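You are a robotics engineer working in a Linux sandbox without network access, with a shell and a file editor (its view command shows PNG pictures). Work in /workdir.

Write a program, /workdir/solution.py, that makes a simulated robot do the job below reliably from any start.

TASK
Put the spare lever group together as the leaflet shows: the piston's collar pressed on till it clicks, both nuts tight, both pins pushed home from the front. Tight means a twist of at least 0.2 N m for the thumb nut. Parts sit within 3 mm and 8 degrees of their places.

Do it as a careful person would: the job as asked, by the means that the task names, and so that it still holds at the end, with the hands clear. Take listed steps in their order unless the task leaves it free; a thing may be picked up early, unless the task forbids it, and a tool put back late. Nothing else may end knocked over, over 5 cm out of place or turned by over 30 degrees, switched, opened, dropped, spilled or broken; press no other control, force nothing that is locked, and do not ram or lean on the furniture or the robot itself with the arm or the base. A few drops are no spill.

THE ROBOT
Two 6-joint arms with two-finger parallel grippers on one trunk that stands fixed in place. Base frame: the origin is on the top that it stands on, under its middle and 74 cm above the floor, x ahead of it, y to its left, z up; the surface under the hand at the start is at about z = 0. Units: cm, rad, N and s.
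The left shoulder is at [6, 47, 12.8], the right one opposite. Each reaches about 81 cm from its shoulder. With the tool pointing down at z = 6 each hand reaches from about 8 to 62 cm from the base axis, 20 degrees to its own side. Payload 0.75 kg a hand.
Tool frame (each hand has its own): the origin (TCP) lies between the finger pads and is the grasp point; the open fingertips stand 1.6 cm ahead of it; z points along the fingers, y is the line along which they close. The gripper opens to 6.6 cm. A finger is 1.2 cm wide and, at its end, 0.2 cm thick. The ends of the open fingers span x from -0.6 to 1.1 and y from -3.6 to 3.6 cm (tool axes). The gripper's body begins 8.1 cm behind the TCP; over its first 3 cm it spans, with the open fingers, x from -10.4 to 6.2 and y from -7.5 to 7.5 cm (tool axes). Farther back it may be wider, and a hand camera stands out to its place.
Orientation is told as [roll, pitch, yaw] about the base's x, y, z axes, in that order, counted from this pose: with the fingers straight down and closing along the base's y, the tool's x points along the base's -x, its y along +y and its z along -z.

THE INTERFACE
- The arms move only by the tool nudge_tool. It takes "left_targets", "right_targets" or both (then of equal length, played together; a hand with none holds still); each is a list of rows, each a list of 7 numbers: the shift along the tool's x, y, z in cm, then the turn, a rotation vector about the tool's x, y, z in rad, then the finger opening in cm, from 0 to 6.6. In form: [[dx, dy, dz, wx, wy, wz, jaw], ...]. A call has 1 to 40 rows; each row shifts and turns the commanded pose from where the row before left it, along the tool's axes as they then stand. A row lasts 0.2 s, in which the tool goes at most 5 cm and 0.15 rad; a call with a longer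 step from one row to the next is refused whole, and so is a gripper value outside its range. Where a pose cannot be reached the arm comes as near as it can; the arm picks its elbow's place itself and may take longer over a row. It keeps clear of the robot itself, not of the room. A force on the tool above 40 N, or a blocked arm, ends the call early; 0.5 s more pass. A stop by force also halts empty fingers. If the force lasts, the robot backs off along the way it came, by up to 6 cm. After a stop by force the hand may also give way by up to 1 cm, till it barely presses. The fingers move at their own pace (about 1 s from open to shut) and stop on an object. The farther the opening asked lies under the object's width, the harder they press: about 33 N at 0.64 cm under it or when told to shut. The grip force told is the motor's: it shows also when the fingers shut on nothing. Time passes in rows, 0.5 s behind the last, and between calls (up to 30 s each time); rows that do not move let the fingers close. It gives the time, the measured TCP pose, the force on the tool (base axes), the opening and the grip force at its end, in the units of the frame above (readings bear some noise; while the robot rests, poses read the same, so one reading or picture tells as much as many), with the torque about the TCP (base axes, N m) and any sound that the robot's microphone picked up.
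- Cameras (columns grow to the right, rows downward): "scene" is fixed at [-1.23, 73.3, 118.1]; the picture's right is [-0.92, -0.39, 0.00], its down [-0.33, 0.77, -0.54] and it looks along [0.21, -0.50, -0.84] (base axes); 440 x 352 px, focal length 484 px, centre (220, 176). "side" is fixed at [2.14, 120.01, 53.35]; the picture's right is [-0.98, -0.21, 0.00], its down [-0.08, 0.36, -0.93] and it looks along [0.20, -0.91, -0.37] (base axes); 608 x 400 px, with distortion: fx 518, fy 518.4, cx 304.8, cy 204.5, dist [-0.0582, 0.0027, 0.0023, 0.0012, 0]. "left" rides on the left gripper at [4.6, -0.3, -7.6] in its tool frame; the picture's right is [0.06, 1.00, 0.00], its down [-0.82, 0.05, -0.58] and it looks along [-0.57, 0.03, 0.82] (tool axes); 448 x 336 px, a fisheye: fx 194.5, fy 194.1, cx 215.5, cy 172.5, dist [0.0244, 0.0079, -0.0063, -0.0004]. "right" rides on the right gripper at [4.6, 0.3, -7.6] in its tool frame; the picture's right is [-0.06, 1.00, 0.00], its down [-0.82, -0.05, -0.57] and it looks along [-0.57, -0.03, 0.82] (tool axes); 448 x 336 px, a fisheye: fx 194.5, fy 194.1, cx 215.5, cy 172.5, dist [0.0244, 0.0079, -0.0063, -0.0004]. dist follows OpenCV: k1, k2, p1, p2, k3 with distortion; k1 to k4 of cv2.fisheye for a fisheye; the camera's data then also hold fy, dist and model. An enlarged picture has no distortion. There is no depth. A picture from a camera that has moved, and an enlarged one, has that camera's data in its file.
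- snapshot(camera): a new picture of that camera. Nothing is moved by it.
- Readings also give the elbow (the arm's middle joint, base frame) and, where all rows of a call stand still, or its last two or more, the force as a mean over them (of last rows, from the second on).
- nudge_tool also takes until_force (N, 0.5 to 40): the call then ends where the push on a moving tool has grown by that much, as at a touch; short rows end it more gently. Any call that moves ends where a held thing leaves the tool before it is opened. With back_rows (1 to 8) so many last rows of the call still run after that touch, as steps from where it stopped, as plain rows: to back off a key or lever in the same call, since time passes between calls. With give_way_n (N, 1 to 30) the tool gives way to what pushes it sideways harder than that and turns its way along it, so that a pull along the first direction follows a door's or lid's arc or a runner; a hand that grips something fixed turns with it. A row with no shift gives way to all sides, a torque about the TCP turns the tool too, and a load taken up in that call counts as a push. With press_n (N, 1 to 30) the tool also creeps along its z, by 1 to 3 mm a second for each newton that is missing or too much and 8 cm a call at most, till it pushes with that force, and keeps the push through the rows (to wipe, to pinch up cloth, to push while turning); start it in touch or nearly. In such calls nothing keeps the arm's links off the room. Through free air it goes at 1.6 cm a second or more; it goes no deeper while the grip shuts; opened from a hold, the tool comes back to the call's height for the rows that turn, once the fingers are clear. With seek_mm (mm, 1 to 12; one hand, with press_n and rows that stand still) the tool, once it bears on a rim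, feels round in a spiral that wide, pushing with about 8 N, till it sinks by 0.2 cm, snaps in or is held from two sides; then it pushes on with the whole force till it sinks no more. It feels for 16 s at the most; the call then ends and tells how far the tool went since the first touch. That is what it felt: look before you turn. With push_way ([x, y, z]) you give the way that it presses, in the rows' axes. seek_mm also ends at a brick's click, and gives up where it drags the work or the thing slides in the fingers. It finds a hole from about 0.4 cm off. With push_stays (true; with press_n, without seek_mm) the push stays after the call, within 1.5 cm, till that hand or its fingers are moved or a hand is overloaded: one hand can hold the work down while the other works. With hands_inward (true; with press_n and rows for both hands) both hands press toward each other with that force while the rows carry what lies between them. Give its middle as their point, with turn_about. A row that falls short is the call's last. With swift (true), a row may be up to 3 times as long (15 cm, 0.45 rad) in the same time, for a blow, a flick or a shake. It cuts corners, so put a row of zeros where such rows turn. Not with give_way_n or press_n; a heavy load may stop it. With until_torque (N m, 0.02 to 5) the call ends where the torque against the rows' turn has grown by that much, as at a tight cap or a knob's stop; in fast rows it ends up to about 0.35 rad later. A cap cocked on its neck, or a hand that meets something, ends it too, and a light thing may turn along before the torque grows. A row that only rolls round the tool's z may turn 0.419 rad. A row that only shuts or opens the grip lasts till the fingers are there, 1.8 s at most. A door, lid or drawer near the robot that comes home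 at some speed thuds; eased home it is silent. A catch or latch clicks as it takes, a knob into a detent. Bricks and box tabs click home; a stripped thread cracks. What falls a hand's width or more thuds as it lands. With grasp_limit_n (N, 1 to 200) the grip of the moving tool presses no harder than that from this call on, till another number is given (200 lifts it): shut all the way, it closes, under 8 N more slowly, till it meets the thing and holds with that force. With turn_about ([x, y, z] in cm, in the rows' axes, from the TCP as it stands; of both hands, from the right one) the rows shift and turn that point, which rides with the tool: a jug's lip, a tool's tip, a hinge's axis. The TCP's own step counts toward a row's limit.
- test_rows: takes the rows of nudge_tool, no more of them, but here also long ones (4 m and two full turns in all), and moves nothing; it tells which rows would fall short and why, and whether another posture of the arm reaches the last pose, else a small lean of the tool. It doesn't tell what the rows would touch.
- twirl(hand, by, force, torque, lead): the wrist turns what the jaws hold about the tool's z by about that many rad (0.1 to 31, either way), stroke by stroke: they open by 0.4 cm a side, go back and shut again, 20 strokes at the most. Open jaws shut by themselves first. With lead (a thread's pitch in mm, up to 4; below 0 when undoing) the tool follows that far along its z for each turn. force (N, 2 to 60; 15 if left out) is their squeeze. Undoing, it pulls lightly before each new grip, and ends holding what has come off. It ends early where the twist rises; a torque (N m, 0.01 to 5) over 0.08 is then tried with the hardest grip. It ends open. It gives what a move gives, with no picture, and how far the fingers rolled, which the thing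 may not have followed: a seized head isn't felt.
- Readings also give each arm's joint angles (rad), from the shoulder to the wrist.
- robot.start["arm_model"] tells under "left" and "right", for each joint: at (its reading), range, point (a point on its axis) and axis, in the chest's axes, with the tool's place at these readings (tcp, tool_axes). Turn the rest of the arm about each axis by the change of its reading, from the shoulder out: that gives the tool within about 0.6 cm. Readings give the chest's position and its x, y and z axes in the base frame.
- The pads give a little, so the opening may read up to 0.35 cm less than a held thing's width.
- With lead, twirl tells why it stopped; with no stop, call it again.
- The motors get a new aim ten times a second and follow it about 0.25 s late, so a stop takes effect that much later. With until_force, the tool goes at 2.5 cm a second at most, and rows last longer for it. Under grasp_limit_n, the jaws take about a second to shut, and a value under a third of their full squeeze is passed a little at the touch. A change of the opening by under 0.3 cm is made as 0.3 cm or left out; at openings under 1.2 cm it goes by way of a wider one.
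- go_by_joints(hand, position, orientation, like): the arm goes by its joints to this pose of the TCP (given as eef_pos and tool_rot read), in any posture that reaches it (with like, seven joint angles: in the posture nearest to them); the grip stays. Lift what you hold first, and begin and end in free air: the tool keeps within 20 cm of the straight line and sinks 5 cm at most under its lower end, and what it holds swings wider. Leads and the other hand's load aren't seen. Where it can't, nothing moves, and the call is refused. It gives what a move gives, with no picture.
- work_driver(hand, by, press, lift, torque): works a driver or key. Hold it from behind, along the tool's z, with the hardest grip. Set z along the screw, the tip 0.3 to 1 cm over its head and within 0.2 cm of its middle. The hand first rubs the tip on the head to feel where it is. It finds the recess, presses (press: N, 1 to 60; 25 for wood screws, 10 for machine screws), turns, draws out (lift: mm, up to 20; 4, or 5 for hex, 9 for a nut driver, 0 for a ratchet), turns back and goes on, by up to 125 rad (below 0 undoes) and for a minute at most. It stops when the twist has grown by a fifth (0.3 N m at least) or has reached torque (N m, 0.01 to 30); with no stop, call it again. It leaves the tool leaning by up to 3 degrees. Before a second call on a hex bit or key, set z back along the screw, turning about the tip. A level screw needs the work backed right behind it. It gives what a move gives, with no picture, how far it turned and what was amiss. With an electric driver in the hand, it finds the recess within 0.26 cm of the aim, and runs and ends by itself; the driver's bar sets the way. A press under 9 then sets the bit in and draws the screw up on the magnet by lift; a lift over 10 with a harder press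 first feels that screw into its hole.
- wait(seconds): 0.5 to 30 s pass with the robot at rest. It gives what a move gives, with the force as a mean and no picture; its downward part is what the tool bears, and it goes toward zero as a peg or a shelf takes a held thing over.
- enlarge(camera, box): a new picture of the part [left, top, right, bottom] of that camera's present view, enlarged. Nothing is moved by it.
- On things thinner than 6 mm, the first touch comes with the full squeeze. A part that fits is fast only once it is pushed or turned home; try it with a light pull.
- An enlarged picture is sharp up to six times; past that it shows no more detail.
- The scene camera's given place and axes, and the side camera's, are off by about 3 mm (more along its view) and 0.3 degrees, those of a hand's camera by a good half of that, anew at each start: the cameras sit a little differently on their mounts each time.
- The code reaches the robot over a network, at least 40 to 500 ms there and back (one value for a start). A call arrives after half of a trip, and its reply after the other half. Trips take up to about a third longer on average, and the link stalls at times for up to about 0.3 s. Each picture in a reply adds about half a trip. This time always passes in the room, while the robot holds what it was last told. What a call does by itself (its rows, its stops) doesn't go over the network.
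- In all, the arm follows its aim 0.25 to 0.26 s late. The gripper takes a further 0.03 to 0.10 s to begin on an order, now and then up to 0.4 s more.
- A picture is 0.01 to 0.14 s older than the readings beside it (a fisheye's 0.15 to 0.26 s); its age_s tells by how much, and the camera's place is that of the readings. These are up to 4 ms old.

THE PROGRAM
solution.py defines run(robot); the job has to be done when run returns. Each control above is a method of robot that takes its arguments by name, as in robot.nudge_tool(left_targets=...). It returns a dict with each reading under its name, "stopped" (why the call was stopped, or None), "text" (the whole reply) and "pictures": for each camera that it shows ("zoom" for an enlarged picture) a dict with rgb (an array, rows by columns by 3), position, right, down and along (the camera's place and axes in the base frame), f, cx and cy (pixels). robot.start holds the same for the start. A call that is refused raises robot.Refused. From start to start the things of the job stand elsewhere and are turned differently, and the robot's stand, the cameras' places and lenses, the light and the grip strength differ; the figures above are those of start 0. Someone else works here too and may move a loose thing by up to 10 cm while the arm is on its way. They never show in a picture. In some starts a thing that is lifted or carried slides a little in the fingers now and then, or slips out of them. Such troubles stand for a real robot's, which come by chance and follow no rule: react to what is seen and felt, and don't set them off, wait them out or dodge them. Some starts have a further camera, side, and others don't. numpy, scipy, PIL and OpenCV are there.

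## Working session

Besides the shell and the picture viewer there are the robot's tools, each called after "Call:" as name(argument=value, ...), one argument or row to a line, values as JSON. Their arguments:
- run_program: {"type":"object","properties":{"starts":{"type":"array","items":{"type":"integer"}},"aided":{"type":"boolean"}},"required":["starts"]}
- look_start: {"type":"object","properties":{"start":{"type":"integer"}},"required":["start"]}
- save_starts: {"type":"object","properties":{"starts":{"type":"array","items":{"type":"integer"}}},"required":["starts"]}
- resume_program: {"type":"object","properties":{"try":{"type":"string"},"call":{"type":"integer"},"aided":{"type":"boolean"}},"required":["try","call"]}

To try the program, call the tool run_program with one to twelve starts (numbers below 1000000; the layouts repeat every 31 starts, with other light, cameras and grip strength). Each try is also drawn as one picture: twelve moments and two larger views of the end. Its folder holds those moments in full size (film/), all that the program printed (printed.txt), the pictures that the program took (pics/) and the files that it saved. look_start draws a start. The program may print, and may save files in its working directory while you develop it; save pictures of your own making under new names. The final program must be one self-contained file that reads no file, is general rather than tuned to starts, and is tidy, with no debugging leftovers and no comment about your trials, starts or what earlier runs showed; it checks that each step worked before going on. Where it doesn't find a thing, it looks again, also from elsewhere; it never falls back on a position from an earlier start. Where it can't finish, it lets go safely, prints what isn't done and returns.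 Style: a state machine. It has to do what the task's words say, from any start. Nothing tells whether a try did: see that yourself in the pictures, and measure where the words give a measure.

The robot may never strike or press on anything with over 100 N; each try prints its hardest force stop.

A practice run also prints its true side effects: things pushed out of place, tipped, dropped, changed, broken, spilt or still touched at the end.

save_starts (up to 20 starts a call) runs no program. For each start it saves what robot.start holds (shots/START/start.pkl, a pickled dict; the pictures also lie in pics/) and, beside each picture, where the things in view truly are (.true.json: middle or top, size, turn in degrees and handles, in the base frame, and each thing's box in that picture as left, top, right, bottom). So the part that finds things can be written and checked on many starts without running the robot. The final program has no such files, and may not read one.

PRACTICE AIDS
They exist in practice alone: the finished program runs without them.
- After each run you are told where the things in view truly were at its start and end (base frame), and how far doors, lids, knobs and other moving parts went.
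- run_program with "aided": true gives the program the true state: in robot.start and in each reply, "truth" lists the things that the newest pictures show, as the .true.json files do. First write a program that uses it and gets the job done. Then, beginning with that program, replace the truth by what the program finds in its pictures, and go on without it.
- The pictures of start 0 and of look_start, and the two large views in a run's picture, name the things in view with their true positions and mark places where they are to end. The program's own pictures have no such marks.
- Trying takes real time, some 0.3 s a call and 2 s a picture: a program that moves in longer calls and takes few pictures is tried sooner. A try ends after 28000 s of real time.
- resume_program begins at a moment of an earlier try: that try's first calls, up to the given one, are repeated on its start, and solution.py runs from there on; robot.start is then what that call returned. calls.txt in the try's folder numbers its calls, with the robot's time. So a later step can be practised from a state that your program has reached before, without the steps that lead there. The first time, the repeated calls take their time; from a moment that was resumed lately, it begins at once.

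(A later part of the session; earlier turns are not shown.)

View /tmp/m.png

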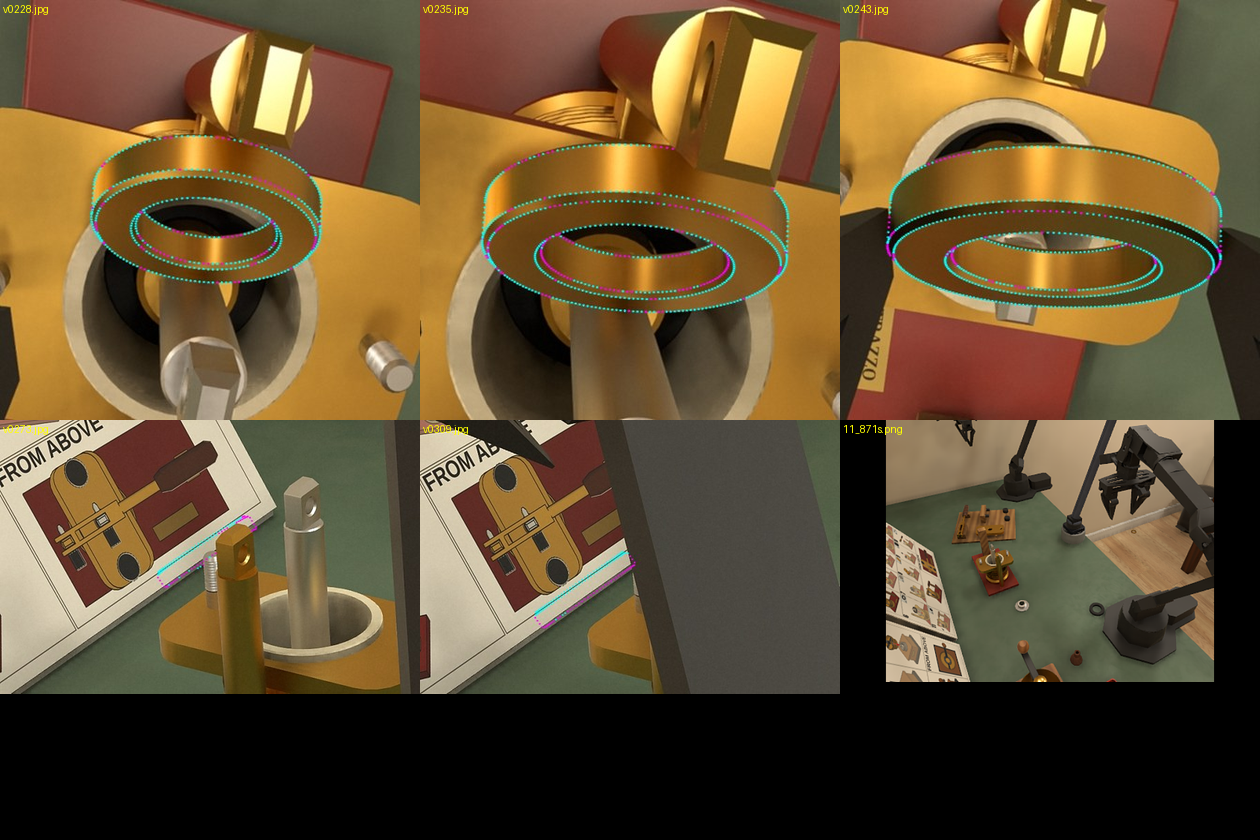

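```bash
cd /workdir; ls; ls src; wc -l src/*.py; ls runs/095_start1033
```

```text
dev
pics
runs
shots
solution.py
src
start0
a_geom.py
b_shapes.py
c_parts.py
d_vision.py
e_belief.py
f_arms.py
g_plan.py
h_moves.py
h_views.py
i_cell.py
i_find.py
j_hands.py
k_fit.py
l_job.py
   116 src/a_geom.py
   152 src/b_shapes.py
   234 src/c_parts.py
   197 src/d_vision.py
   141 src/e_belief.py
   213 src/f_arms.py
   230 src/g_plan.py
   168 src/h_moves.py
   205 src/h_views.py
   216 src/i_cell.py
   228 src/i_find.py
   296 src/j_hands.py
   297 src/k_fit.py
   214 src/l_job.py
  2907 total
calls.pkl
calls.txt
ck_t244.pkl
ck_t276.pkl
ck_t315.pkl
ck_t483.pkl
film
film.png
log.txt
pics
printed.txt
solution.py
v0207.jpg
v0208.jpg
v0209.jpg
v0210.jpg
v0211.jpg
v0212.jpg
v0213.jpg
v0214.jpg
v0215.jpg
v0216.jpg
v0217.jpg
v0218.jpg
v0219.jpg
v0222.jpg
v0223.jpg
v0228.jpg
v0229.jpg
v0230.jpg
v0235.jpg
v0243.jpg
v0248.jpg
v0249.jpg
v0250.jpg
v0253.jpg
v0254.jpg
v0255.jpg
v0256.jpg
v0257.jpg
v0258.jpg
v0259.jpg
v0260.jpg
v0261.jpg
v0262.jpg
v0263.jpg
v0264.jpg
v0265.jpg
v0266.jpg
v0267.jpg
v0270.jpg
v0271.jpg
v0272.jpg
v0273.jpg
v0279.jpg
v0280.jpg
v0281.jpg
v0282.jpg
v0283.jpg
v0284.jpg
v0285.jpg
v0286.jpg
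v0287.jpg
v0288.jpg
v0292.jpg
v0293.jpg
v0294.jpg
v0295.jpg
v0296.jpg
v0297.jpg
v0298.jpg
v0299.jpg
v0300.jpg
v0303.jpg
v0304.jpg
v0305.jpg
v0306.jpg
v0307.jpg
v0308.jpg
v0309.jpg
v0314.jpg
v0315.jpg
v0318.jpg
v0319.jpg
v0320.jpg
v0321.jpg
v0322.jpg
v0323.jpg
v0324.jpg
v0327.jpg
v0328.jpg
v0329.jpg
v0330.jpg
v0331.jpg
v0332.jpg
v0333.jpg
v0334.jpg
v0335.jpg
v0336.jpg
v0337.jpg
v0338.jpg
v0339.jpg
v0342.jpg
v0343.jpg
v0344.jpg
v0345.jpg
v0346.jpg
v0347.jpg
v0348.jpg
v0349.jpg
v0350.jpg
v0351.jpg
v0354.jpg
v0355.jpg
v0357.jpg
v0358.jpg
v0359.jpg
v0360.jpg
v0361.jpg
v0362.jpg
v0363.jpg
v0364.jpg
v0366.jpg
v0367.jpg
v0368.jpg
v0369.jpg
v0370.jpg
v0371.jpg
v0372.jpg
v0373.jpg
v0374.jpg
v0375.jpg
v0376.jpg
v0377.jpg
v0378.jpg
v0390.jpg
v0391.jpg
v0392.jpg
v0393.jpg
v0394.jpg
v0395.jpg
v0396.jpg
v0397.jpg
v0398.jpg
v0399.jpg
v0400.jpg
v0401.jpg
v0402.jpg
v0407.jpg
v0409.jpg
v0410.jpg
v0411.jpg
v0413.jpg
v0414.jpg
v0415.jpg
v0416.jpg
v0417.jpg
v0418.jpg
v0419.jpg
v0420.jpg
v0421.jpg
v0422.jpg
v0423.jpg
v0424.jpg
v0428.jpg
v0429.jpg
v0431.jpg
v0432.jpg
v0433.jpg
v0434.jpg
v0435.jpg
v0436.jpg
v0437.jpg
v0438.jpg
v0439.jpg
v0442.jpg
v0444.jpg
v0446.jpg
v0447.jpg
v0448.jpg
v0449.jpg
v0450.jpg
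v0451.jpg
v0452.jpg
v0453.jpg
v0454.jpg
v0455.jpg
v0456.jpg
v0457.jpg
v0458.jpg
v0461.jpg
v0463.jpg
v0466.jpg
v0468.jpg
v0470.jpg
v0471.jpg
v0472.jpg
v0473.jpg
v0474.jpg
v0475.jpg
v0476.jpg
v0477.jpg
v0478.jpg
v0479.jpg
v0480.jpg
v0481.jpg
v0482.jpg
```

```bash
cd /workdir; cat src/i_find.py
```

```text
# ---------------------------------------------------------------- finding the parts

STATIONS = [(0, 20), (5, 38), (30, 44), (48, 46), (75, 28), (40, 26)]  # degrees inward and cm from the shoulder
NEAR_STATION = (95, 19)  # for what has rolled up to an arm's foot
STATION_HEIGHT = 30.0
LYING_CLEARNESS = 0.72  # the edges of a part that lies on its side show so much less clearly
STACKED = (SEAL, SPACER, COLLAR)
ALIKE = (LINER, PISTON, *STACKED)
HEAD_TOP = np.array([(x, y, z) for x, z in ((-5.6, 15.8), (3.5, 9.1), (-3.5, 9.1)) for y in (-1, 1)] + [
    (0, y, z) for y in (-5.8, 5.8) for z in (9.1, 11.5)])
CIRCLE = np.array([(math.cos(a), math.sin(a), 0.0) for a in np.arange(0, 2 * math.pi, 0.1)])
BOARD_AREA = grid((-10.5, 10.6, 0.4), (-12, 12.1, 0.4), (BOARD_TOP, 1)).reshape(-1, 3)


def station(arm, inward, radius):
    """A posture for looking down on the table."""
    R = rot_z(-math.radians(inward) * np.sign(arm.shoulder[1]))
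    return arm_angles(arm.shoulder, frame(R @ DOWNWARD, np.r_[(arm.shoulder + R[:, 0] * radius)[:2], STATION_HEIGHT]))


def over(arm, point):
    """The station from which an arm looks straight down on a point, or as nearly as it can."""
    ahead, inward = (point - arm.shoulder)[:2] * (1, -np.sign(arm.shoulder[1]))
    return math.degrees(math.atan2(inward, ahead)), np.clip(math.hypot(ahead, inward) - 4, 19, 46)


class Finder(Cell):
    """The cell with the skill of finding things."""

    def park(self, arm):
        q = station(arm, *STATIONS[0])
        if np.abs(arm.q - q).max() > 0.1:
            self.travel(arm, q)

    def rate(self, view, kind, pose, taken):
        """How well a part of this kind near this pose explains the view, and its pose in the camera's axes."""
        back = inv(view.pose())
        turn = {0: 0.01, 1: 0.08, 2: 0.8 if kind is PISTON else 0.1}[kind.symmetry] if stands_up(pose) else 0.15
        axes = in_axes(back[:3, :3])
        cov = axes @ spread(0.6, 0.5 if view.camera.holder else 0.1, 0.03, turn) @ axes.T
        riders = [(back @ pose @ t.pose, t.body()) for t in self.things
                  if t.found and isinstance(t.holder, Thing) and t.holder.kind is kind]
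        fit = locate(view.picture, kind.body, back @ pose, cov, riders)
        if fit is None or fit.count < 20:
            return 0.0, None
        clearness = 1.0 if stands_up(pose) else LYING_CLEARNESS
        return fit.score / clearness * view.overlap(kind, view.pose() @ fit.pose, taken), fit.pose

    def spot(self, view, thing, rest, holder=None):
        """Look for a thing in this pose of `rest`, on the table or on the board, and check it in an enlarged picture."""
        kind, camera = thing.kind, view.camera
        known = self.solids([holder, *(t for t in self.things if t.lost)])
        taken = view.covered(known, 0)
        spots, eye = carry(holder.world(), BOARD_AREA) if holder else WORK_AREA, view.pose()[:3, 3]
        for height in () if stands_up(rest) else (2, 6, 10, 14):  # no clutter may stand on the line of sight
            spots = spots[self.clutter.distance(spots + (eye - spots) * height / max(eye[2], 14)) > 1.0]
        poses = view.likely_poses(kind, rest, spots, taken)
        rated = sorted(((*self.rate(view, kind, pose, taken), pose) for pose in poses), key=lambda r: -r[0])
        for rating, seen, pose in rated[:3]:
            if rating < 0.3:
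                break
            rough = view.pose() @ seen
            twins = [t.middle() for t in self.things if t.kind is kind and not t.lost]
            if any(norm(twin - carry(rough, kind.middle)) < 1.4 * kind.radius for twin in twins):
                continue
            close = self.view(camera, carry(rough, kind.points))
            taken = close.covered(known, 0)
            turned_round = flat(*2 * carry(rough, kind.middle)[:2], 0, math.pi) @ rough
            nears = [rough] + [turned_round] * (kind.symmetry == 1 or not stands_up(rest))
            rating, seen = max((self.rate(close, kind, near, taken) for near in nears), key=lambda r: r[0])
            rivals = [k for k in ALIKE if k is not kind and kind in ALIKE]
            in_view = close.sample(close.open, carry(rough, kind.points)).mean()
            if rating > 0.42 and in_view > 0.7 and all(self.rate(close, k, rough, taken)[0] < rating for k in rivals):
                if self.adopt(close, thing, seen, rest, holder):
                    return True
        return False

    def adopt(self, view, thing, seen, rest, holder):
        """Take a pose in the camera's axes, set level on its top, as the place of a thing."""
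        M = view.pose() @ seen
        pose = flat(M[0, 3], M[1, 3], BOARD_TOP if holder else 0.0, yaw_of(M @ inv(rest))) @ rest
        cov = spread(5.0, 0.02, 0.003, 0.3 if thing.kind.symmetry or not stands_up(rest) else 0.01)
        thing.put(inv(holder.world()) @ pose if holder else pose, cov, holder)
        thing.found = bool(self.measure(view.picture, view.camera, thing, 0.45 if stands_up(rest) else 0.38, [seen]))
        return thing.found

    def spot_perched(self, camera, thing):
        """Look for a fallen part that lies on one of the things in sight, or leans on it."""
        kind, known = thing.kind, [t for t in self.things if not t.lost]
        axes = np.array([t.middle()[:2] for t in known if t.kind in ALIKE]).reshape(-1, 2)
        for support in [t for t in known if not t.holder and self.in_sight(camera, t)]:
            view = self.view(camera, support.surroundings(2 * kind.high[0] * np.array([1, 1, 0])))
            if not self.measure(view.picture, camera, support, 0.3):
                continue
            poses = perches(kind, support, [s for t in known for s in t.solids()])
            poses = poses[(np.linalg.norm(poses[:, None, :2, 3] - axes, axis=2) > 1.2).all(1)]
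            high = poses[:, 2, 3] > HIGH_PERCH
            for pose in view.likeliest(kind, poses[high]) + view.likeliest(kind, poses[~high]):
                thing.put(pose, spread(0.3, 0.25, 0.1, 0.01))
                if not self.is_hidden(camera, thing, 0.45) and self.sees_near(camera, thing, 0.52):
                    return True
                thing.found = False
        return False

    def search_with(self, camera):
        """Look for all that is lost in one new view; gives the view."""
        view = self.view(camera)
        board = next(t for t in self.things if t.kind is BOARD)
        for thing in self.missing():
            kind, fallen = thing.kind, thing.may_have_fallen
            rests = rests_of(kind, UPSIDE_DOWN, TIPPED) if fallen else rests_of(kind)
            if (kind is NUT and not board.found or fallen and kind in ALIKE and self.spot_perched(camera, thing)
                    or self.seen_at_haunt(camera, thing) or any(self.spot(view, thing, rest) for rest in rests)):
                continue
            if (kind is NUT or thing.haunts and kind not in (HEAD, BOARD)) and board.found and self.in_sight(camera, board):
                self.spot(self.view(camera, board.points()), thing, rests[0], board)
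        return view

    def seen_at_haunt(self, camera, thing):
        """Look for a lost thing near the places where it is most likely to be."""
        for (pose, holder, berth), doubt in itertools.product(thing.haunts, (0.2, 1.0)):
            thing.put(pose, doubt ** 2 * spread(1.0, 0.3 if holder else 0.05, 0.08 if holder else 0.03, 0.1), holder, berth)
            sees = self.sees_stacked if berth and thing.kind in STACKED else self.sees_near
            if not thing.lost and sees(camera, thing):
                return True
            thing.found = False
        return False

    def sees_near(self, camera, thing, least=0.6):
        return (self.in_sight(camera, thing) and not self.is_hidden(camera, thing)
                and self.measure(self.picture(camera, thing.surroundings(1.5), 60), camera, thing, least)
                and all(norm(thing.middle() - spot) > 1.0 for spot in thing.refuted))

    def sees_stacked(self, camera, ring):
        """Whether a ring tops the stack in the liner, in which dark and bright rings take turns.

        The stack may hang on the piston's boss until the collar is pressed.
        """
        head = ring.holder
        if not camera.lens.shows(camera.lens.project(carry(inv(camera.world()), ring.middle())), 10):
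            return False
        view = self.view(camera, carry(head.world(), HEAD_TOP))
        self.belief.loosen(head, spread(0.1, 0, 0, 0.008))
        if not self.measure(view.picture, camera, head):
            return False

        def shades(radius, z):
            points = carry(head.world(), CIRCLE * radius + UP * z)
            seen = view.sample(view.open, points)
            for pose, body in self.blockers(camera, ring):
                for shape in body:
                    seen &= ~shape.hides(inv(pose)[:3, 3], carry(inv(camera.world() @ pose), points), 0.98)
            return view.sample(view.picture.rgb[..., 0], points[seen])

        lip, face = shades(2.78, LIP_Z), ring.pose[2, 3] + (0.4 if ring.kind is COLLAR else 0.8)
        tops = [shades(1.9, face + hang) for hang in (0.0, 0.6, 1.2, 1.8)]
        return len(lip) > 20 and any(len(top) > 12 and np.mean((top < 0.28 * np.median(lip)) == (ring.kind is SEAL)) > 0.7
                                     for top in tops)

    def sight_tongue(self, camera, piston):
        """Find how the piston is turned, from the flat end of its rod."""
        if not stands_up(piston.world()):
            return
        picture = self.picture(camera, carry(piston.world(), CUBE * 1.4 + (0, 0, 11.6)), 60)
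        seen = inv(camera.world()) @ piston.world()
        self.belief.loosen(piston, spread(0, 0, 0, 1.0))
        starts = [seen @ flat(0, 0, 0, a) for a in np.radians(np.arange(-75, 91, 15))]
        if not self.measure(picture, camera, piston, 0.36, starts):
            piston.put(piston.pose, spread(0.15, 0.03, 0.004, 0.1), piston.holder, piston.berth)

    def in_sight(self, camera, thing):
        uv = camera.lens.project(carry(inv(camera.world()), thing.middle()))
        if camera.holder:
            return abs(uv[0] - camera.lens.centre[0]) < 110 and 20 < uv[1] < camera.lens.centre[1] - 30
        return bool(camera.lens.shows(uv, 10))

    def glance_round(self, camera, most=4):
        """Measure some things that the camera has in sight, the large ones first."""
        near = [t for t in self.things if not t.lost and not t.holder and self.in_sight(camera, t)]
        for thing in near[:most]:
            if self.measure(self.picture(camera, thing.points(), 60), camera, thing, 0.5) and thing.kind is PISTON:
                self.sight_tongue(camera, thing)

    def check_table(self, arm):
        """Make sure from above that the things near the hand still stand where they did."""
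        view = self.view(arm.camera)
        near = [t for t in self.things if not (t.lost or t.holder) and norm((t.middle() - arm.world()[:3, 3])[:2]) < 25]
        gone = [thing for thing in near if view.lacks(thing)]
        for thing in gone:
            thing.lose()
        if gone:
            raise Trouble("not in its place: " + ", ".join(thing.kind.name for thing in gone))

    def missing(self):
        return [t for t in self.things if not t.found]

    def search(self, whole=False):
        """Look for what is lost from more and more places; for the `whole` round, gives all views."""
        views = []
        for arm in self.arms:
            if not arm.held and arm.jaw < JAW_MAX and clearance(arm, arm.q, JAW_MAX, self.room(arm), NO_LOAD) > 1.0:
                self.set_jaw(arm, JAW_MAX, rows=3)
        for camera in [arm.camera for arm in self.arms if not whole] + self.fixed_cameras:
            if whole or self.missing():
                views.append(self.search_with(camera))
        tour = [(arm, where) for arm in self.arms for where in STATIONS + [NEAR_STATION] * (not whole)]
        if any(thing.may_have_fallen for thing in self.missing()):
            head = next(t for t in self.things if t.kind is HEAD)
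            tour[:0] = [(arm, over(arm, head.middle())) for arm in self.arms]
        for index, (arm, where) in enumerate(tour):
            if not (whole or self.missing()):
                break
            self.park(self.other(arm))
            if self.route(arm, station(arm, *where)) is not None:
                self.travel(arm, station(arm, *where))
                self.glance_round(arm.camera)
                views += [self.search_with(camera) for camera in [arm.camera] + self.fixed_cameras[:1] * (index % 2 == 0)]
        return views

    def survey(self):
        """Find the parts, learn how the arms and cameras stand, and map what else is on the table."""
        for arm in () if self.survey_views else self.arms:
            self.park(arm)
            for width in (1.2, 3.0, JAW_MAX):
                self.set_jaw(arm, width, rows=4)
                self.measure_fingers(arm)
        self.survey_views += self.search(whole=not self.survey_views)
        self.clutter = Clutter(self.survey_views, self.stands() + self.solids())
```

```bash
cd /workdir; cat src/g_plan.py; tail -60 runs/095_start1033/log.txt
```

```text
# ---------------------------------------------------------------- grips

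class Grip:
    """The tool's pose in a part's frame, the part's width there, and how much this grip is to be avoided."""

    def __init__(self, pose, width, cost):
        self.pose, self.width, self.cost = pose, width, cost


def pinch(point, width, lean, azimuth=0.0, depth=0.0, cost=0.0, at=np.eye(4), ends=PINCH):
    """A grip from above, leaning about the line along which the fingers close; their ends go `depth` past `point`."""
    R = rot_z(azimuth) @ DOWNWARD @ rot_y(math.radians(lean))
    return Grip(at @ frame(R, point + R @ (depth * UP - ends)), width, cost)


def poke(z, width, lean, cost, at=np.eye(4)):
    """A pose of the fingers in which the lower corners of their ends bear on a face at height z."""
    return pinch((0, 0, z), width, lean, cost=cost, at=at, ends=PINCH - (0.45 * np.clip(lean / 10, -1, 1), 0, 0))


ON_ROLL_AXIS = PINCH * (0, 0, 1)
USUAL_LEANS = (0, 8, -8, 16, -16, 24, -24, 32, -32, -40)
HEAD_UP = frame(rot_x(math.pi))  # a pin's frame, turned over
PIN_LEANS = [(sign * lean, ((lean - 50) / 40) ** 2 + tip_hidden)
             for lean in (75, 65, 55, 45, 30, 15) for sign, tip_hidden in ((-1, 0), (1, 0.7))]
LYING_GRIPS = {LINER: ((3.4, 5.43, 0.0), (1.2, 5.43, 1.5), (5.0, 5.43, 2.0)),  # z, width and cost
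               PISTON: ((4.3, 1.6, 0.0), (2.0, 2.78, 2.0), (7.5, 1.6, 3.2))}


def grips_for(kind, pose):
    """The grips for a part of this kind that lies at this pose."""
    def upright(z, width, leans=USUAL_LEANS, x=0.0, y=0.0, cost=0.0, depth=0.0, **more):
        return [pinch((x, y, z + (0 if depth else 0.45 * abs(math.sin(math.radians(lean))))), width, lean, depth=depth,
                      cost=cost + (lean / 30) ** 2, **more) for lean in leans]

    if is_tipped(kind, pose):
        return [pinch((0, 0, z), width, sign * lean, math.pi / 2, 0.9 if kind is LINER else 0.6, cost + ((lean - 45) / 50) ** 2)
                for z, width, cost in LYING_GRIPS[kind] for lean in range(30, 141, 10) for sign in (1, -1)]
    if kind is LINER:
        return upright(6.25, 6.0, depth=1.1)
    if kind is PISTON:
        return upright(11.45, 0.8) + [g for a in range(12) for g in upright(9.6, 1.6, azimuth=a * math.pi / 12, cost=0.6)]
    perched = pose[2, 3] > 0.1
    if kind in (SEAL, SPACER):
        by_its_wall = upright(0.25, kind.high[0] - 1.44, (0, 16, -16, 32, -32, 45), y=kind.high[0] / 2 + 0.72,
                              cost=2.0 if perched else 4.5)
        return upright(0.25, 2 * kind.high[0], USUAL_LEANS + (48, -48, 60) * int(perched)) + by_its_wall
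    if kind is COLLAR:
        return upright(0.7, 2.7, USUAL_LEANS + (40, 48, 56) * int(perched))
    if kind is NUT:
        return upright(0.6, 2.6, ends=ON_ROLL_AXIS)
    if kind is COVER:
        return [g for y in np.arange(-3.5, 3.6, 0.5) for g in upright(
            0.25, 5.8, range(-45, 36, 5), y=y, azimuth=math.pi / 2, cost=(y / 2) ** 2)]
    if kind is LEVER:
        return [g for a in (0, math.pi) for g in upright(-0.3, 1.68, x=1.7, azimuth=a)]
    from_the_tip = [(sign * lean, 1 + lean / 90) for lean in range(90, 151, 12) for sign in (1, -1) if pose[2, 3] < 2]
    return [pinch((0, 0, 0.95), 1.38, lean, depth=0.35, cost=cost, at=HEAD_UP) for lean, cost in PIN_LEANS + from_the_tip]


def turns_of(kind, count=24):
    """The turns about its z that leave a part as it is."""
    return [flat(0, 0, 0, a) for a in np.linspace(0, 2 * math.pi, kind.symmetry or count, endpoint=False)]


# ---------------------------------------------------------------- postures and ways

FINGER_ROOM = np.tile(np.minimum(0.25 * (PINCH[2] - FINGER_SKIN[:, 2]), 1.2) + 0.1, 2)
LINK_RADIUS, FREE_AIR, TRAVEL_HEIGHTS = 4.5, 1.8, (17.5, 20.5, 24.0, 28.5)
NO_LOAD = np.zeros((0, 3))
BETWEEN_FINGERS = PINCH - np.outer(np.arange(0, 8, 1.5), UP)


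def posture_cost(arm, q):
    """Low for postures far from the arm's limits, above all from a straight elbow, with the forearm little rolled."""
    near = np.r_[np.minimum(q - JOINT_LOW, JOINT_HIGH - q) / (0.3, 0.2, 0.3, 0.3, 0.3, 0.4),
                 (SHOULDER_LIFTS - arm.burden(q)) / 12]
    straight = max(0.0, 1.0 + ELBOW_SET - q[2])
    return float((np.maximum(1 - near, 0) ** 2).sum() + 14 * straight ** 2 + 0.03 * q[5] ** 2 + 0.2 * q[3] ** 2)


def link_clearance(arm, links, room):
    away = np.linalg.norm(links[:, :2] - arm.shoulder[:2], axis=1) > 18
    return room.distance(links[away], 10.0).min() - LINK_RADIUS if away.any() else 5.0


def elbow_room(arm, q, width, room, own=None):
    """The least share of the room that each part of the hand would like; `own` is the thing between the fingers."""
    fingers, palm, links = arm.outline_at(q, width)
    shares = [(room.distance(fingers, 2.0) / FINGER_ROOM).min(), room.distance(palm, 3.0).min() / 2.5,
              link_clearance(arm, links, room) / 2.5]
    return min(shares + ([own.distance(palm, 1.5).min() / 1.0] if own else []))


def clearance(arm, q, width, room, load):
    fingers, palm, links = arm.outline_at(q, width)
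    points = np.vstack([fingers[::3], palm, carry(arm.pose_at(q), np.vstack([load, BETWEEN_FINGERS]))])
    return min(room.distance(points).min(), link_clearance(arm, links, room) + 1.0)


def leaned_into_reach(arm, tool, pivot, bend=0.62):
    """The posture for a pose, with the hand leaning about `pivot` if it has to, to reach it or to keep the elbow's `bend`."""
    axis = unit(np.cross(pivot - arm.shoulder, UP)) * np.sign(norm((pivot - arm.shoulder)[:2]) - 32)
    for lean in np.radians(np.arange(0, 39, 1.5)):
        q = arm.reach(shift(*pivot) @ frame(rot(axis * lean)) @ shift(*-pivot) @ tool)
        if q is not None and q[2] > ELBOW_SET + bend:
            return q
    return None


def way_out(arm, tool, back, width, room, load=NO_LOAD, rise=0.0):
    """Postures from a pose out into free air: straight by `back`, then up by `rise` at least. None if there is no way."""
    way = [arm.reach(shift(*back * t) @ tool, 0.8) for t in np.linspace(0, 1, int(norm(back) / 1.5) + 2)]
    if any(q is None for q in way):
        return None
    tool = shift(*back) @ tool
    hanging = carry(tool, np.vstack([load, PINCH]))
    pivot = np.r_[carry(tool, PINCH)[:2], hanging[:, 2].min()]
    for height in np.arange(1.5, 26, 1.5):
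        q = leaned_into_reach(arm, shift(z=height) @ tool, pivot + UP * height)
        if q is None or elbow_room(arm, q, width, room) < 0.15:
            return None
        way.append(q)
        if height >= rise and clearance(arm, q, width, room, load) >= FREE_AIR:
            return way
    return None


class Stand:
    """How an arm stands to hold a part at some pose: the part's turn, the way out from there, and the cost."""

    def __init__(self, turn, way, cost):
        self.turn, self.way, self.cost = turn, way, cost


def best_stand(arm, pose, kind, grip, back, width, room, loaded, limit=9.0, slack=0.0):
    """The best way to hold a part of this kind at `pose` with this grip, or None."""
    options = []
    for turn in turns_of(kind):
        q, drawn_back = (arm.reach(shift(*back * t) @ pose @ turn @ grip.pose, slack) for t in (0, 1))
        if q is not None and drawn_back is not None:
            options.append((max(posture_cost(arm, q), posture_cost(arm, drawn_back)), q, turn))
    own = Room(posed(pose, kind.solids), table=False)
    load = carry(inv(grip.pose), kind.points) if loaded else NO_LOAD
    options.sort(key=lambda o: o[0])
    rated = []
    for _ in range(6):
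        while options and options[0][0] < min([limit] + [r[0] for r in rated]):
            cost, q, turn = options.pop(0)
            share = elbow_room(arm, q, width, room, own)
            if share > 0.15:
                rated.append((cost + 4 * max(0.0, 1 - share) ** 2 + 20 * max(0.0, 0.27 - share), turn))
        rated.sort(key=lambda r: r[0])
        if not rated or rated[0][0] >= limit:
            break
        cost, turn = rated.pop(0)
        way = way_out(arm, pose @ turn @ grip.pose, back, width, room, load)
        if way and any(way_up(arm, way[-1], width, room, load, height, 1.8) for height in TRAVEL_HEIGHTS[1:3]):
            return Stand(turn, way, cost)
    return None


def lowest(arm, q, load):
    return carry(arm.pose_at(q), np.vstack([load, PINCH]))[:, 2].min()


def lifted(arm, q, load, height):
    """The posture with the hand straight above, leaning if it has to, and all that hangs above `height`."""
    tool, rise = arm.pose_at(q), height - lowest(arm, q, load)
    above = leaned_into_reach(arm, shift(z=rise) @ tool, carry(tool, PINCH) + UP * rise) if rise > 0 else q
    return swung_up(arm, q, load, height) if above is None or np.abs(above - q).max() > 1.0 else above


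def swung_up(arm, q, load, height):
    """The posture with the arm swung up about the shoulder till all that hangs is above `height`."""
    q = q.copy()
    while lowest(arm, q, load) < height and q[1] > JOINT_LOW[1] + 0.3:
        q[1] -= 0.03
        q[4] = min(q[4] + 0.03, max(q[4], JOINT_HIGH[4] - 0.05))
        if q[1] + q[2] > 2.2:
            q[2] -= 0.03
            q[4] = min(q[4] + 0.03, JOINT_HIGH[4] - 0.05)
    return q


def free_way(arm, postures, width, room, load, margin):
    """Whether straight lines in joint space through these postures keep clear by `margin`, or less near the ends."""
    ends = [(arm.pose_at(q)[:3, 3], clearance(arm, q, width, room, load) - 0.4) for q in (postures[0], postures[-1])]
    slack = max(0.3, arm.excess(postures[0]), arm.excess(postures[-1]))
    for a, b in zip(postures, postures[1:]):
        count = int(np.abs((b - a) * (55, 55, 40, 20, 20, 12)).max() / 2.0) + 1
        for t in np.arange(1, count + 1) / count:
            q = a + (b - a) * t
            wanted = min([margin] + [spare + 0.2 * norm(arm.pose_at(q)[:3, 3] - end) for end, spare in ends])
            if arm.excess(q) > slack + 0.01 or clearance(arm, q, width, room, load) < wanted:
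                return False
    return True


def way_up(arm, q, width, room, load, height, margin):
    """Postures from `q` in free air up to a height, by a step aside if something overhangs. None if there is no way."""
    def climbs():
        yield [lifted(arm, q, load, height)]
        yield [swung_up(arm, q, load, height)]
        for distance, angle in itertools.product((3, 6, 10), np.arange(8) * math.pi / 4):
            aside = arm.reach(shift(*rot_z(angle)[:, 0] * distance + UP * 1.5) @ arm.pose_at(q))
            if aside is not None:
                yield [aside, lifted(arm, aside, load, height)]

    for stops in climbs():
        if (arm.excess(stops[-1]) <= max(0.3, arm.excess(q)) and clearance(arm, stops[-1], width, room, load) > margin
                and free_way(arm, [q, *stops], width, room, load, margin)):
            return stops
    return None


def route(arm, goal, width, room, load):
    """The postures up and over the top of what stands on the table, and those down to `goal`; None if there is no way."""
    start = arm.q
    if norm(arm.pose_at(start)[:3, 3] - arm.pose_at(goal)[:3, 3]) < 7 and free_way(arm, [start, goal], width, room, load, 3.0):
        return [], [goal]
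    for margin, height in itertools.product((3.0, 1.5), TRAVEL_HEIGHTS):
        up = way_up(arm, start, width, room, load, height, margin)
        down = up and way_up(arm, goal, width, room, load, height, margin)
        for pull in (0, 0.3, 0.6) if down else ():
            drawn = [np.clip(swung_up(arm, q + (0, -pull, pull, 0, 0, 0), load, height), JOINT_LOW, JOINT_HIGH)
                     for q in (up[-1], down[-1]) if pull]
            if free_way(arm, [up[-1], *drawn, down[-1]], width, room, load, margin):
                return [*up, *drawn, down[-1]], [*down[:-1], goal]
    return None
 468  859.5        likeliest 0 [] cpu 0.0
 468  859.5        likeliest 693 [] cpu 0.1
 468  859.5     -> False
 468  859.5    seen_at_haunt(left,spacer ring)
 468  859.5     -> False
 468  859.5    spot(left,spacer ring,_)
 468  859.5     -> False
 468  859.5   search_with(scene)
 469  859.5    spot_perched(scene,spacer ring)
 470  859.5       see group head OK score 0.63 n 620 chi 0.2 off [ 0.   -0.03  0.01] [ 0. -0. -0.] sd 0.10 err [ 0.2  -0.2   0.06] tilt 0.2/0 yaw -90.9/-90.0 cpu 0.1
 470  859.5        likeliest 784 [([36.9, -4.7, 12.4], 57), ([37.5, 12.7, 13.3], 40), ([38.1, 5.8, 10.5], 34)] cpu 0.0
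 470  859.5        likeliest 2423 [([33.3, 0.1, 1.3], 0), ([36.0, 0.1, 1.3], 0), ([35.1, 1.3, 1.3], 0)] cpu 0.0
 471  859.5       see spacer ring REJECTED score 0.13 n 246 chi 1.6 off [-0.04  0.1  -0.2 ] [ 0.3  3.9 -4.3] sd 0.32  cpu 0.2
 472  859.5       see spacer ring REJECTED score 0.21 n 328 chi 14.3 off [-0.5   0.17 -0.2 ] [-19.1  -1.5   1.7] sd 0.31  cpu 0.2
 473  859.5       see spacer ring REJECTED score 0.14 n 181 chi 2.8 off [ 0.31 -0.26  0.17] [-5.4  0.3 -0.2] sd 0.32  cpu 0.2
 474  859.5       see parts board OK score 0.77 n 529 chi 0.1 off [-0.03  0.   -0.01] [-0.  0. -0.] sd 0.13 err [-0.05 -0.09  0.01] tilt 0.1/0 yaw -111.9/-111.0 cpu 0.1
 474  859.5        likeliest 8 [([36.8, -4.8, 12.1], 63)] cpu 0.0
 474  859.5        likeliest 8112 [([20.9, -22.8, 1.9], 23), ([31.7, -24.0, 1.4], 11), ([37.1, -30.0, 4.7], 34)] cpu 0.1
 475  859.5       see spacer ring REJECTED score 0.19 n 256 chi 2.0 off [ 0.31 -0.24  0.19] [ 0.8 -1.7  1.9] sd 0.32  cpu 0.2
 476  859.5       see spacer ring REJECTED score 0.15 n 252 chi 5.7 off [ 0.01 -0.37  0.01] [ 3.5  7.5 -8.4] sd 0.33  cpu 0.2
 477  859.5       see spacer ring REJECTED score 0.17 n 136 chi 6.8 off [-0.48  0.59 -0.17] [-6.   0.6 -0.9] sd 0.33  cpu 0.2
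 478  859.5       see spacer ring REJECTED score 0.14 n 251 chi 2.5 off [-0.04 -0.45  0.02] [ 1.4 -1.6  1.9] sd 0.33  cpu 0.2
 479  859.5       see seal OK score 0.81 n 281 chi 0.1 off [ 0.03  0.   -0.  ] [ 0.1 -0.   0.1] sd 0.09 err [ 0.42  0.03 -0.02] tilt 0.1/0 yaw -0.0/-31.0 cpu 0.1
 479  859.5        likeliest 0 [] cpu 0.0
 479  859.5        likeliest 693 [] cpu 0.0
 480  859.5       see collar OK score 0.84 n 235 chi 0.1 off [-0.01  0.01 -0.  ] [ 0.2 -0.   0. ] sd 0.09 err [ 0.35 -0.13 -0.  ] tilt 0.1/0 yaw -0.0/-76.0 cpu 0.1
 480  859.5        likeliest 0 [] cpu 0.0
 480  859.5        likeliest 620 [] cpu 0.0
 480  859.5     -> False
 480  859.5    seen_at_haunt(scene,spacer ring)
 481  859.5       see spacer ring REJECTED score 0.11 n 305 chi 19.9 off [ 0.63 -0.55  0.51] [ 0.4  0.8 -0.3] sd 0.22  cpu 0.1
 482  859.5       see spacer ring REJECTED score 0.13 n 308 chi 5.4 off [ 0.42 -1.08  1.23] [ 1.8 -2.2 -4.4] sd 1.00  cpu 0.2
 482  859.5     -> False
 482  859.5    spot(scene,spacer ring,_)
 482  859.5     -> False
 483  859.5    spot(scene,spacer ring,_,parts board)
 483  859.5        rate scene spacer ring [ 16.96 -27.67] 0.06 edges 0.12
 483  859.5        rate scene spacer ring [ 43.72 -19.03] 0.07 edges 0.20
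 483  859.5        rate scene spacer ring [ 23.68 -10.97] 0.06 edges 0.13
 483  859.5        rate scene spacer ring [ 29.24 -13.21] 0.10 edges 0.20
 483  859.5        rate scene spacer ring [ 26.27 -12.01] 0.06 edges 0.14
 483  859.5        rate scene spacer ring [ 20.54 -18.76] 0.05 edges 0.11
 483  859.5     -> False
 483  859.5   park(left)
 483  859.5    travel(left,_)
 483  859.5  TRACE travel < park < search < search
 483  859.5  CHECKPOINT t483 483
 483  859.5  PRINT Trouble while trying to put the spacer ring on: no free way for the left arm
 483  859.5  STATE recover | put the spacer ring on | real 230 cpu 73
 483  859.5  check_load(left,_)
 483  859.5  retreat(left)
 483  859.5  check_load(right,_)
 483  859.5  retreat(right)
 483  859.5  STATE give_up | put the spacer ring on | real 230 cpu 73
 483  859.5  STATE finish | put the spacer ring on | real 230 cpu 73
 483  859.5  park(left)
 483  859.5   travel(left,_)
 483  859.5  TRACE travel < park < finish
 483  859.5  PRINT Trouble while trying to put the spacer ring on: no free way for the left arm
 483  859.5  PRINT Not done: put the spacer ring on; put the second seal on; put the collar on; press the collar till it clicks; put the cover on; start a thumb nut; run a thumb nut down; start a thumb nut; run a thumb nut down; tighten a thumb nut; tighten a thumb nut; turn the piston rod into line; put the lever on; put a pin in; put a pin in; push a pin home; push a pin home
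```

```bash
cd /workdir; cat src/h_moves.py; cat dev/off.py; cat dev/ed.py
```

```text
# ---------------------------------------------------------------- planning to move a part

RELAY_COST, RELAY_AREA = 2.0, np.array([18.0, 0.0])
CROWDING = 13.0  # a part this near may be in the way of a hand


class Place:
    """Where a part is to rest: a pose on `holder`, or on the table if there is none.

    The part comes along `axis` from `back` cm away and is let go `drop` cm before it is there.
    `gates` are the distances on that way at which it meets an opening.
    """

    slides = False

    def __init__(self, holder, pose, back, drop=0.05, gates=(), axis=UP):
        self.holder, self.pose, self.back, self.drop, self.gates, self.axis = holder, pose, back, drop, gates, axis

    def way(self):
        return self.holder.world()[:3, :3] @ self.axis if self.holder else self.axis

    def world(self, distance=0.0):
        return shift(*self.way() * distance) @ (self.holder.world() @ self.pose if self.holder else self.pose)

    def has_entered(self, pose):
        """Whether a part at this pose is past the first gate."""
        off = (pose - self.world())[:3, 3]
        along = off @ self.way()
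        return bool(self.gates) and along < self.gates[0] - 0.3 and norm(off - along * self.way()) < 0.8

    def bends(self):
        """The distances between which the way in steps aside."""
        return ()


class PinHole(Place):
    """A pin's place in the lever. If the lever `slides`, the pin's tip takes it along to where the holes are in line."""

    TIP_IN, IN_LINE = 2.18, -0.04

    def __init__(self, lever, x, slides):
        super().__init__(lever, shift(x, -0.84, 0) @ ALONG_Y, 3.7, 0.08, [2.5], FRONT)
        self.slides = slides

    def slid(self):
        return self.holder.pose[0, 3] - self.IN_LINE if self.slides else 0.0

    def world(self, distance=0.0):
        return shift(*-self.holder.world()[:3, 0] * self.slid() * (distance < self.TIP_IN)) @ super().world(distance)

    def bends(self):
        return (self.TIP_IN, self.TIP_IN - 0.01) if self.slid() > 0.25 else ()


class Move:
    """An arm and a grip to bring a part to a place, with how the arm stands to take it."""

    def __init__(self, arm, grip, place, take, cost):
        self.arm, self.grip, self.place, self.take, self.cost = arm, grip, place, take, cost


def wide_for(grip):
    return min(grip.width + 1.4, JAW_MAX)


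def loose_for(width):
    return min(width + (1.4 if width < 2 else 0.8), JAW_MAX)


def way_off(kind, pose, grip, berth):
    """The straight way by which a part is taken up; the open fingers come by it too."""
    if berth:
        return berth.way() * max(1.0, float((berth.world(berth.back) - pose)[:3, 3] @ berth.way()))
    ends = carry(pose @ grip.pose, PINCH)[2]
    return UP * max(1.0, carry(pose, kind.points)[:, 2].max() - ends + 0.7)


def stand_to_take(arm, kind, pose, grip, room, berth, limit):
    return best_stand(arm, pose, kind, grip, way_off(kind, pose, grip, berth), wide_for(grip), room, True, limit)


def stand_to_leave(arm, kind, place, grip, room, limit, drop, slack=0.0):
    back = place.way() * (place.back - drop)
    return best_stand(arm, place.world(drop), kind, grip, back, loose_for(grip.width), room, True, limit, slack)


def stand_with_load(arm, place, room, limit):
    """The stand for leaving the held part as it lies in the fingers, or None; and how far before its place to let go."""
    best, drop = None, place.drop
    for sooner in (0.0, 0.2, 0.45):
        stand = stand_to_leave(arm, arm.held.kind, place, Grip(inv(arm.held.pose), arm.width, 0), room,
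                               best.cost - 2.0 if best else limit, place.drop + sooner, 0.6)
        if stand:
            best, drop = stand, place.drop + sooner
    return best, drop


def best_move(kind, pose, berth, place, rooms, shunned, limit=9.0):
    """The best way for one of the arms in `rooms` to bring a part from `pose` to its place; None if there is none.

    Grips like those of the `shunned` moves cost more.
    """
    best = None
    for grip, (arm, room) in itertools.product(sorted(grips_for(kind, pose), key=lambda g: g.cost), rooms.items()):
        cost = grip.cost + sum(move.arm is arm and norm(gap(move.grip.pose, grip.pose)[3:]) < 0.2 for move in shunned)
        left = (best.cost if best else limit) - cost
        leave = left > 0 and stand_to_leave(arm, kind, place, grip, room, left, place.drop)
        take = leave and stand_to_take(arm, kind, pose, grip, room, berth, left - leave.cost)
        if take:
            best = Move(arm, grip, place, take, cost + take.cost + leave.cost)
    return best


def free_spots(kind, rest, room, toward):
    """Places on the table for a part in this pose of `rest`, the roomiest and nearest to `toward` first."""
    yaws = np.arange(8 if kind is LEVER or not stands_up(rest) else 4 if kind.symmetry else 1) * math.pi / 4
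    above = Room([], table=False)
    above.back, above.size, above.clutter = room.back, room.size, room.clutter
    rated = []
    for x, y, yaw in itertools.product(np.arange(8, 48, 2.5), np.arange(-30, 31, 2.5), yaws):
        pose = flat(x, y, 0, yaw) @ rest
        free = above.distance(carry(pose, kind.points[::4]), 6.0).min()
        if free > 2.0:
            rated.append((0.08 * norm(pose[:2, 3] - toward) + 0.25 * (6.0 - free) ** 1.5, pose))
    return [Place(None, pose, 1.5) for _, pose in sorted(rated, key=lambda r: r[0])]


def unlike(spots, count):
    """The first few of these spots that differ much from each other."""
    picked = []
    for spot in spots:
        if len(picked) < count and all(norm(gap(spot.pose, other.pose) * (1, 1, 1, 8, 8, 8)) > 6 for other in picked):
            picked.append(spot)
    return picked


def first_move(thing, place, rooms, shunned):
    """The move that brings a thing to its place, or else to a spot on the table from which that can be done.

    A tipped part that cannot be set upright from where it lies is first laid down with its top toward the shoulder,
    and one that is upside down is first laid down in any way.
    """
    kind, pose, room = thing.kind, thing.world(), next(iter(rooms.values()))
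    tipped, upside_down = is_tipped(kind, pose), pose[2, 2] < -0.9
    best = None if tipped else best_move(kind, pose, thing.berth, place, rooms, shunned)
    cost = best.cost if best else math.inf
    if cost < 3.0:
        return best
    for count, spot in enumerate(unlike(free_spots(kind, rest_of(kind), room, RELAY_AREA), 8 if tipped else 24)):
        if count < 4 or best is None:
            first = best_move(kind, pose, thing.berth, spot, rooms, shunned, min(9.0, cost - RELAY_COST))
            left = first and min(9.0, cost - RELAY_COST - first.cost)
            second = first and best_move(kind, spot.pose, None, place, rooms, shunned, left)
            if second:
                best, cost = first, first.cost + second.cost + RELAY_COST
    for spot in unlike(free_spots(kind, TIPPED[kind], room, RELAY_AREA), 40) if tipped and best is None else ():
        facing = {arm: rooms[arm] for arm in rooms if unit(arm.shoulder - spot.pose[:3, 3]) @ spot.pose[:3, 2] > 0.75}
        best = best or best_move(kind, pose, None, spot, rooms if upside_down else facing, shunned)
    return best


def move_away(thing, crowded, rooms):
    """A move that takes a loose thing that is near a `crowded` point to a spot well away from there; or None."""
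    if norm(thing.middle() - crowded) > CROWDING:
        return None
    spots = free_spots(thing.kind, rest_of(thing.kind), next(iter(rooms.values())), RELAY_AREA)
    spots = unlike([spot for spot in spots if norm(spot.pose[:3, 3] - crowded) > CROWDING + 2], 6)
    return next(filter(None, (best_move(thing.kind, thing.world(), None, spot, rooms, []) for spot in spots)), None)
"""Offline planning on saved starts."""
import sys,glob,json,pickle,time
src=''.join(open(f).read()+'\n\n' for f in sorted(glob.glob('/workdir/src/*.py')))
DEV={'draw':0}
exec(compile(src,'src','exec')); exec(open('/workdir/dev/harness.py').read())
G.log=open('/tmp/off.log','w')
class Fake:
    def __init__(s,i): s.start=pickle.load(open(f'/workdir/shots/{i}/start.pkl','rb'))
def truths(i):
    return list({(t['name'],tuple(t['centre'])):t for f in glob.glob(f'/workdir/shots/{i}/pics/*.true.json') for t in json.load(open(f))['things']}.values())
def load_pic(path):
    d=json.load(open(path+'.json')); d['rgb']=np.array(Image.open(path+'.png').convert('RGB')); return d
def sub(f,a,b,n=1):
    f='/workdir/src/'+f if '/' not in f else f
    s=open(f).read(); assert s.count(a)>=1,(f,a); assert n==0 or s.count(a)==n,(f,a,s.count(a)); open(f,'w').write(s.replace(a,b))
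```

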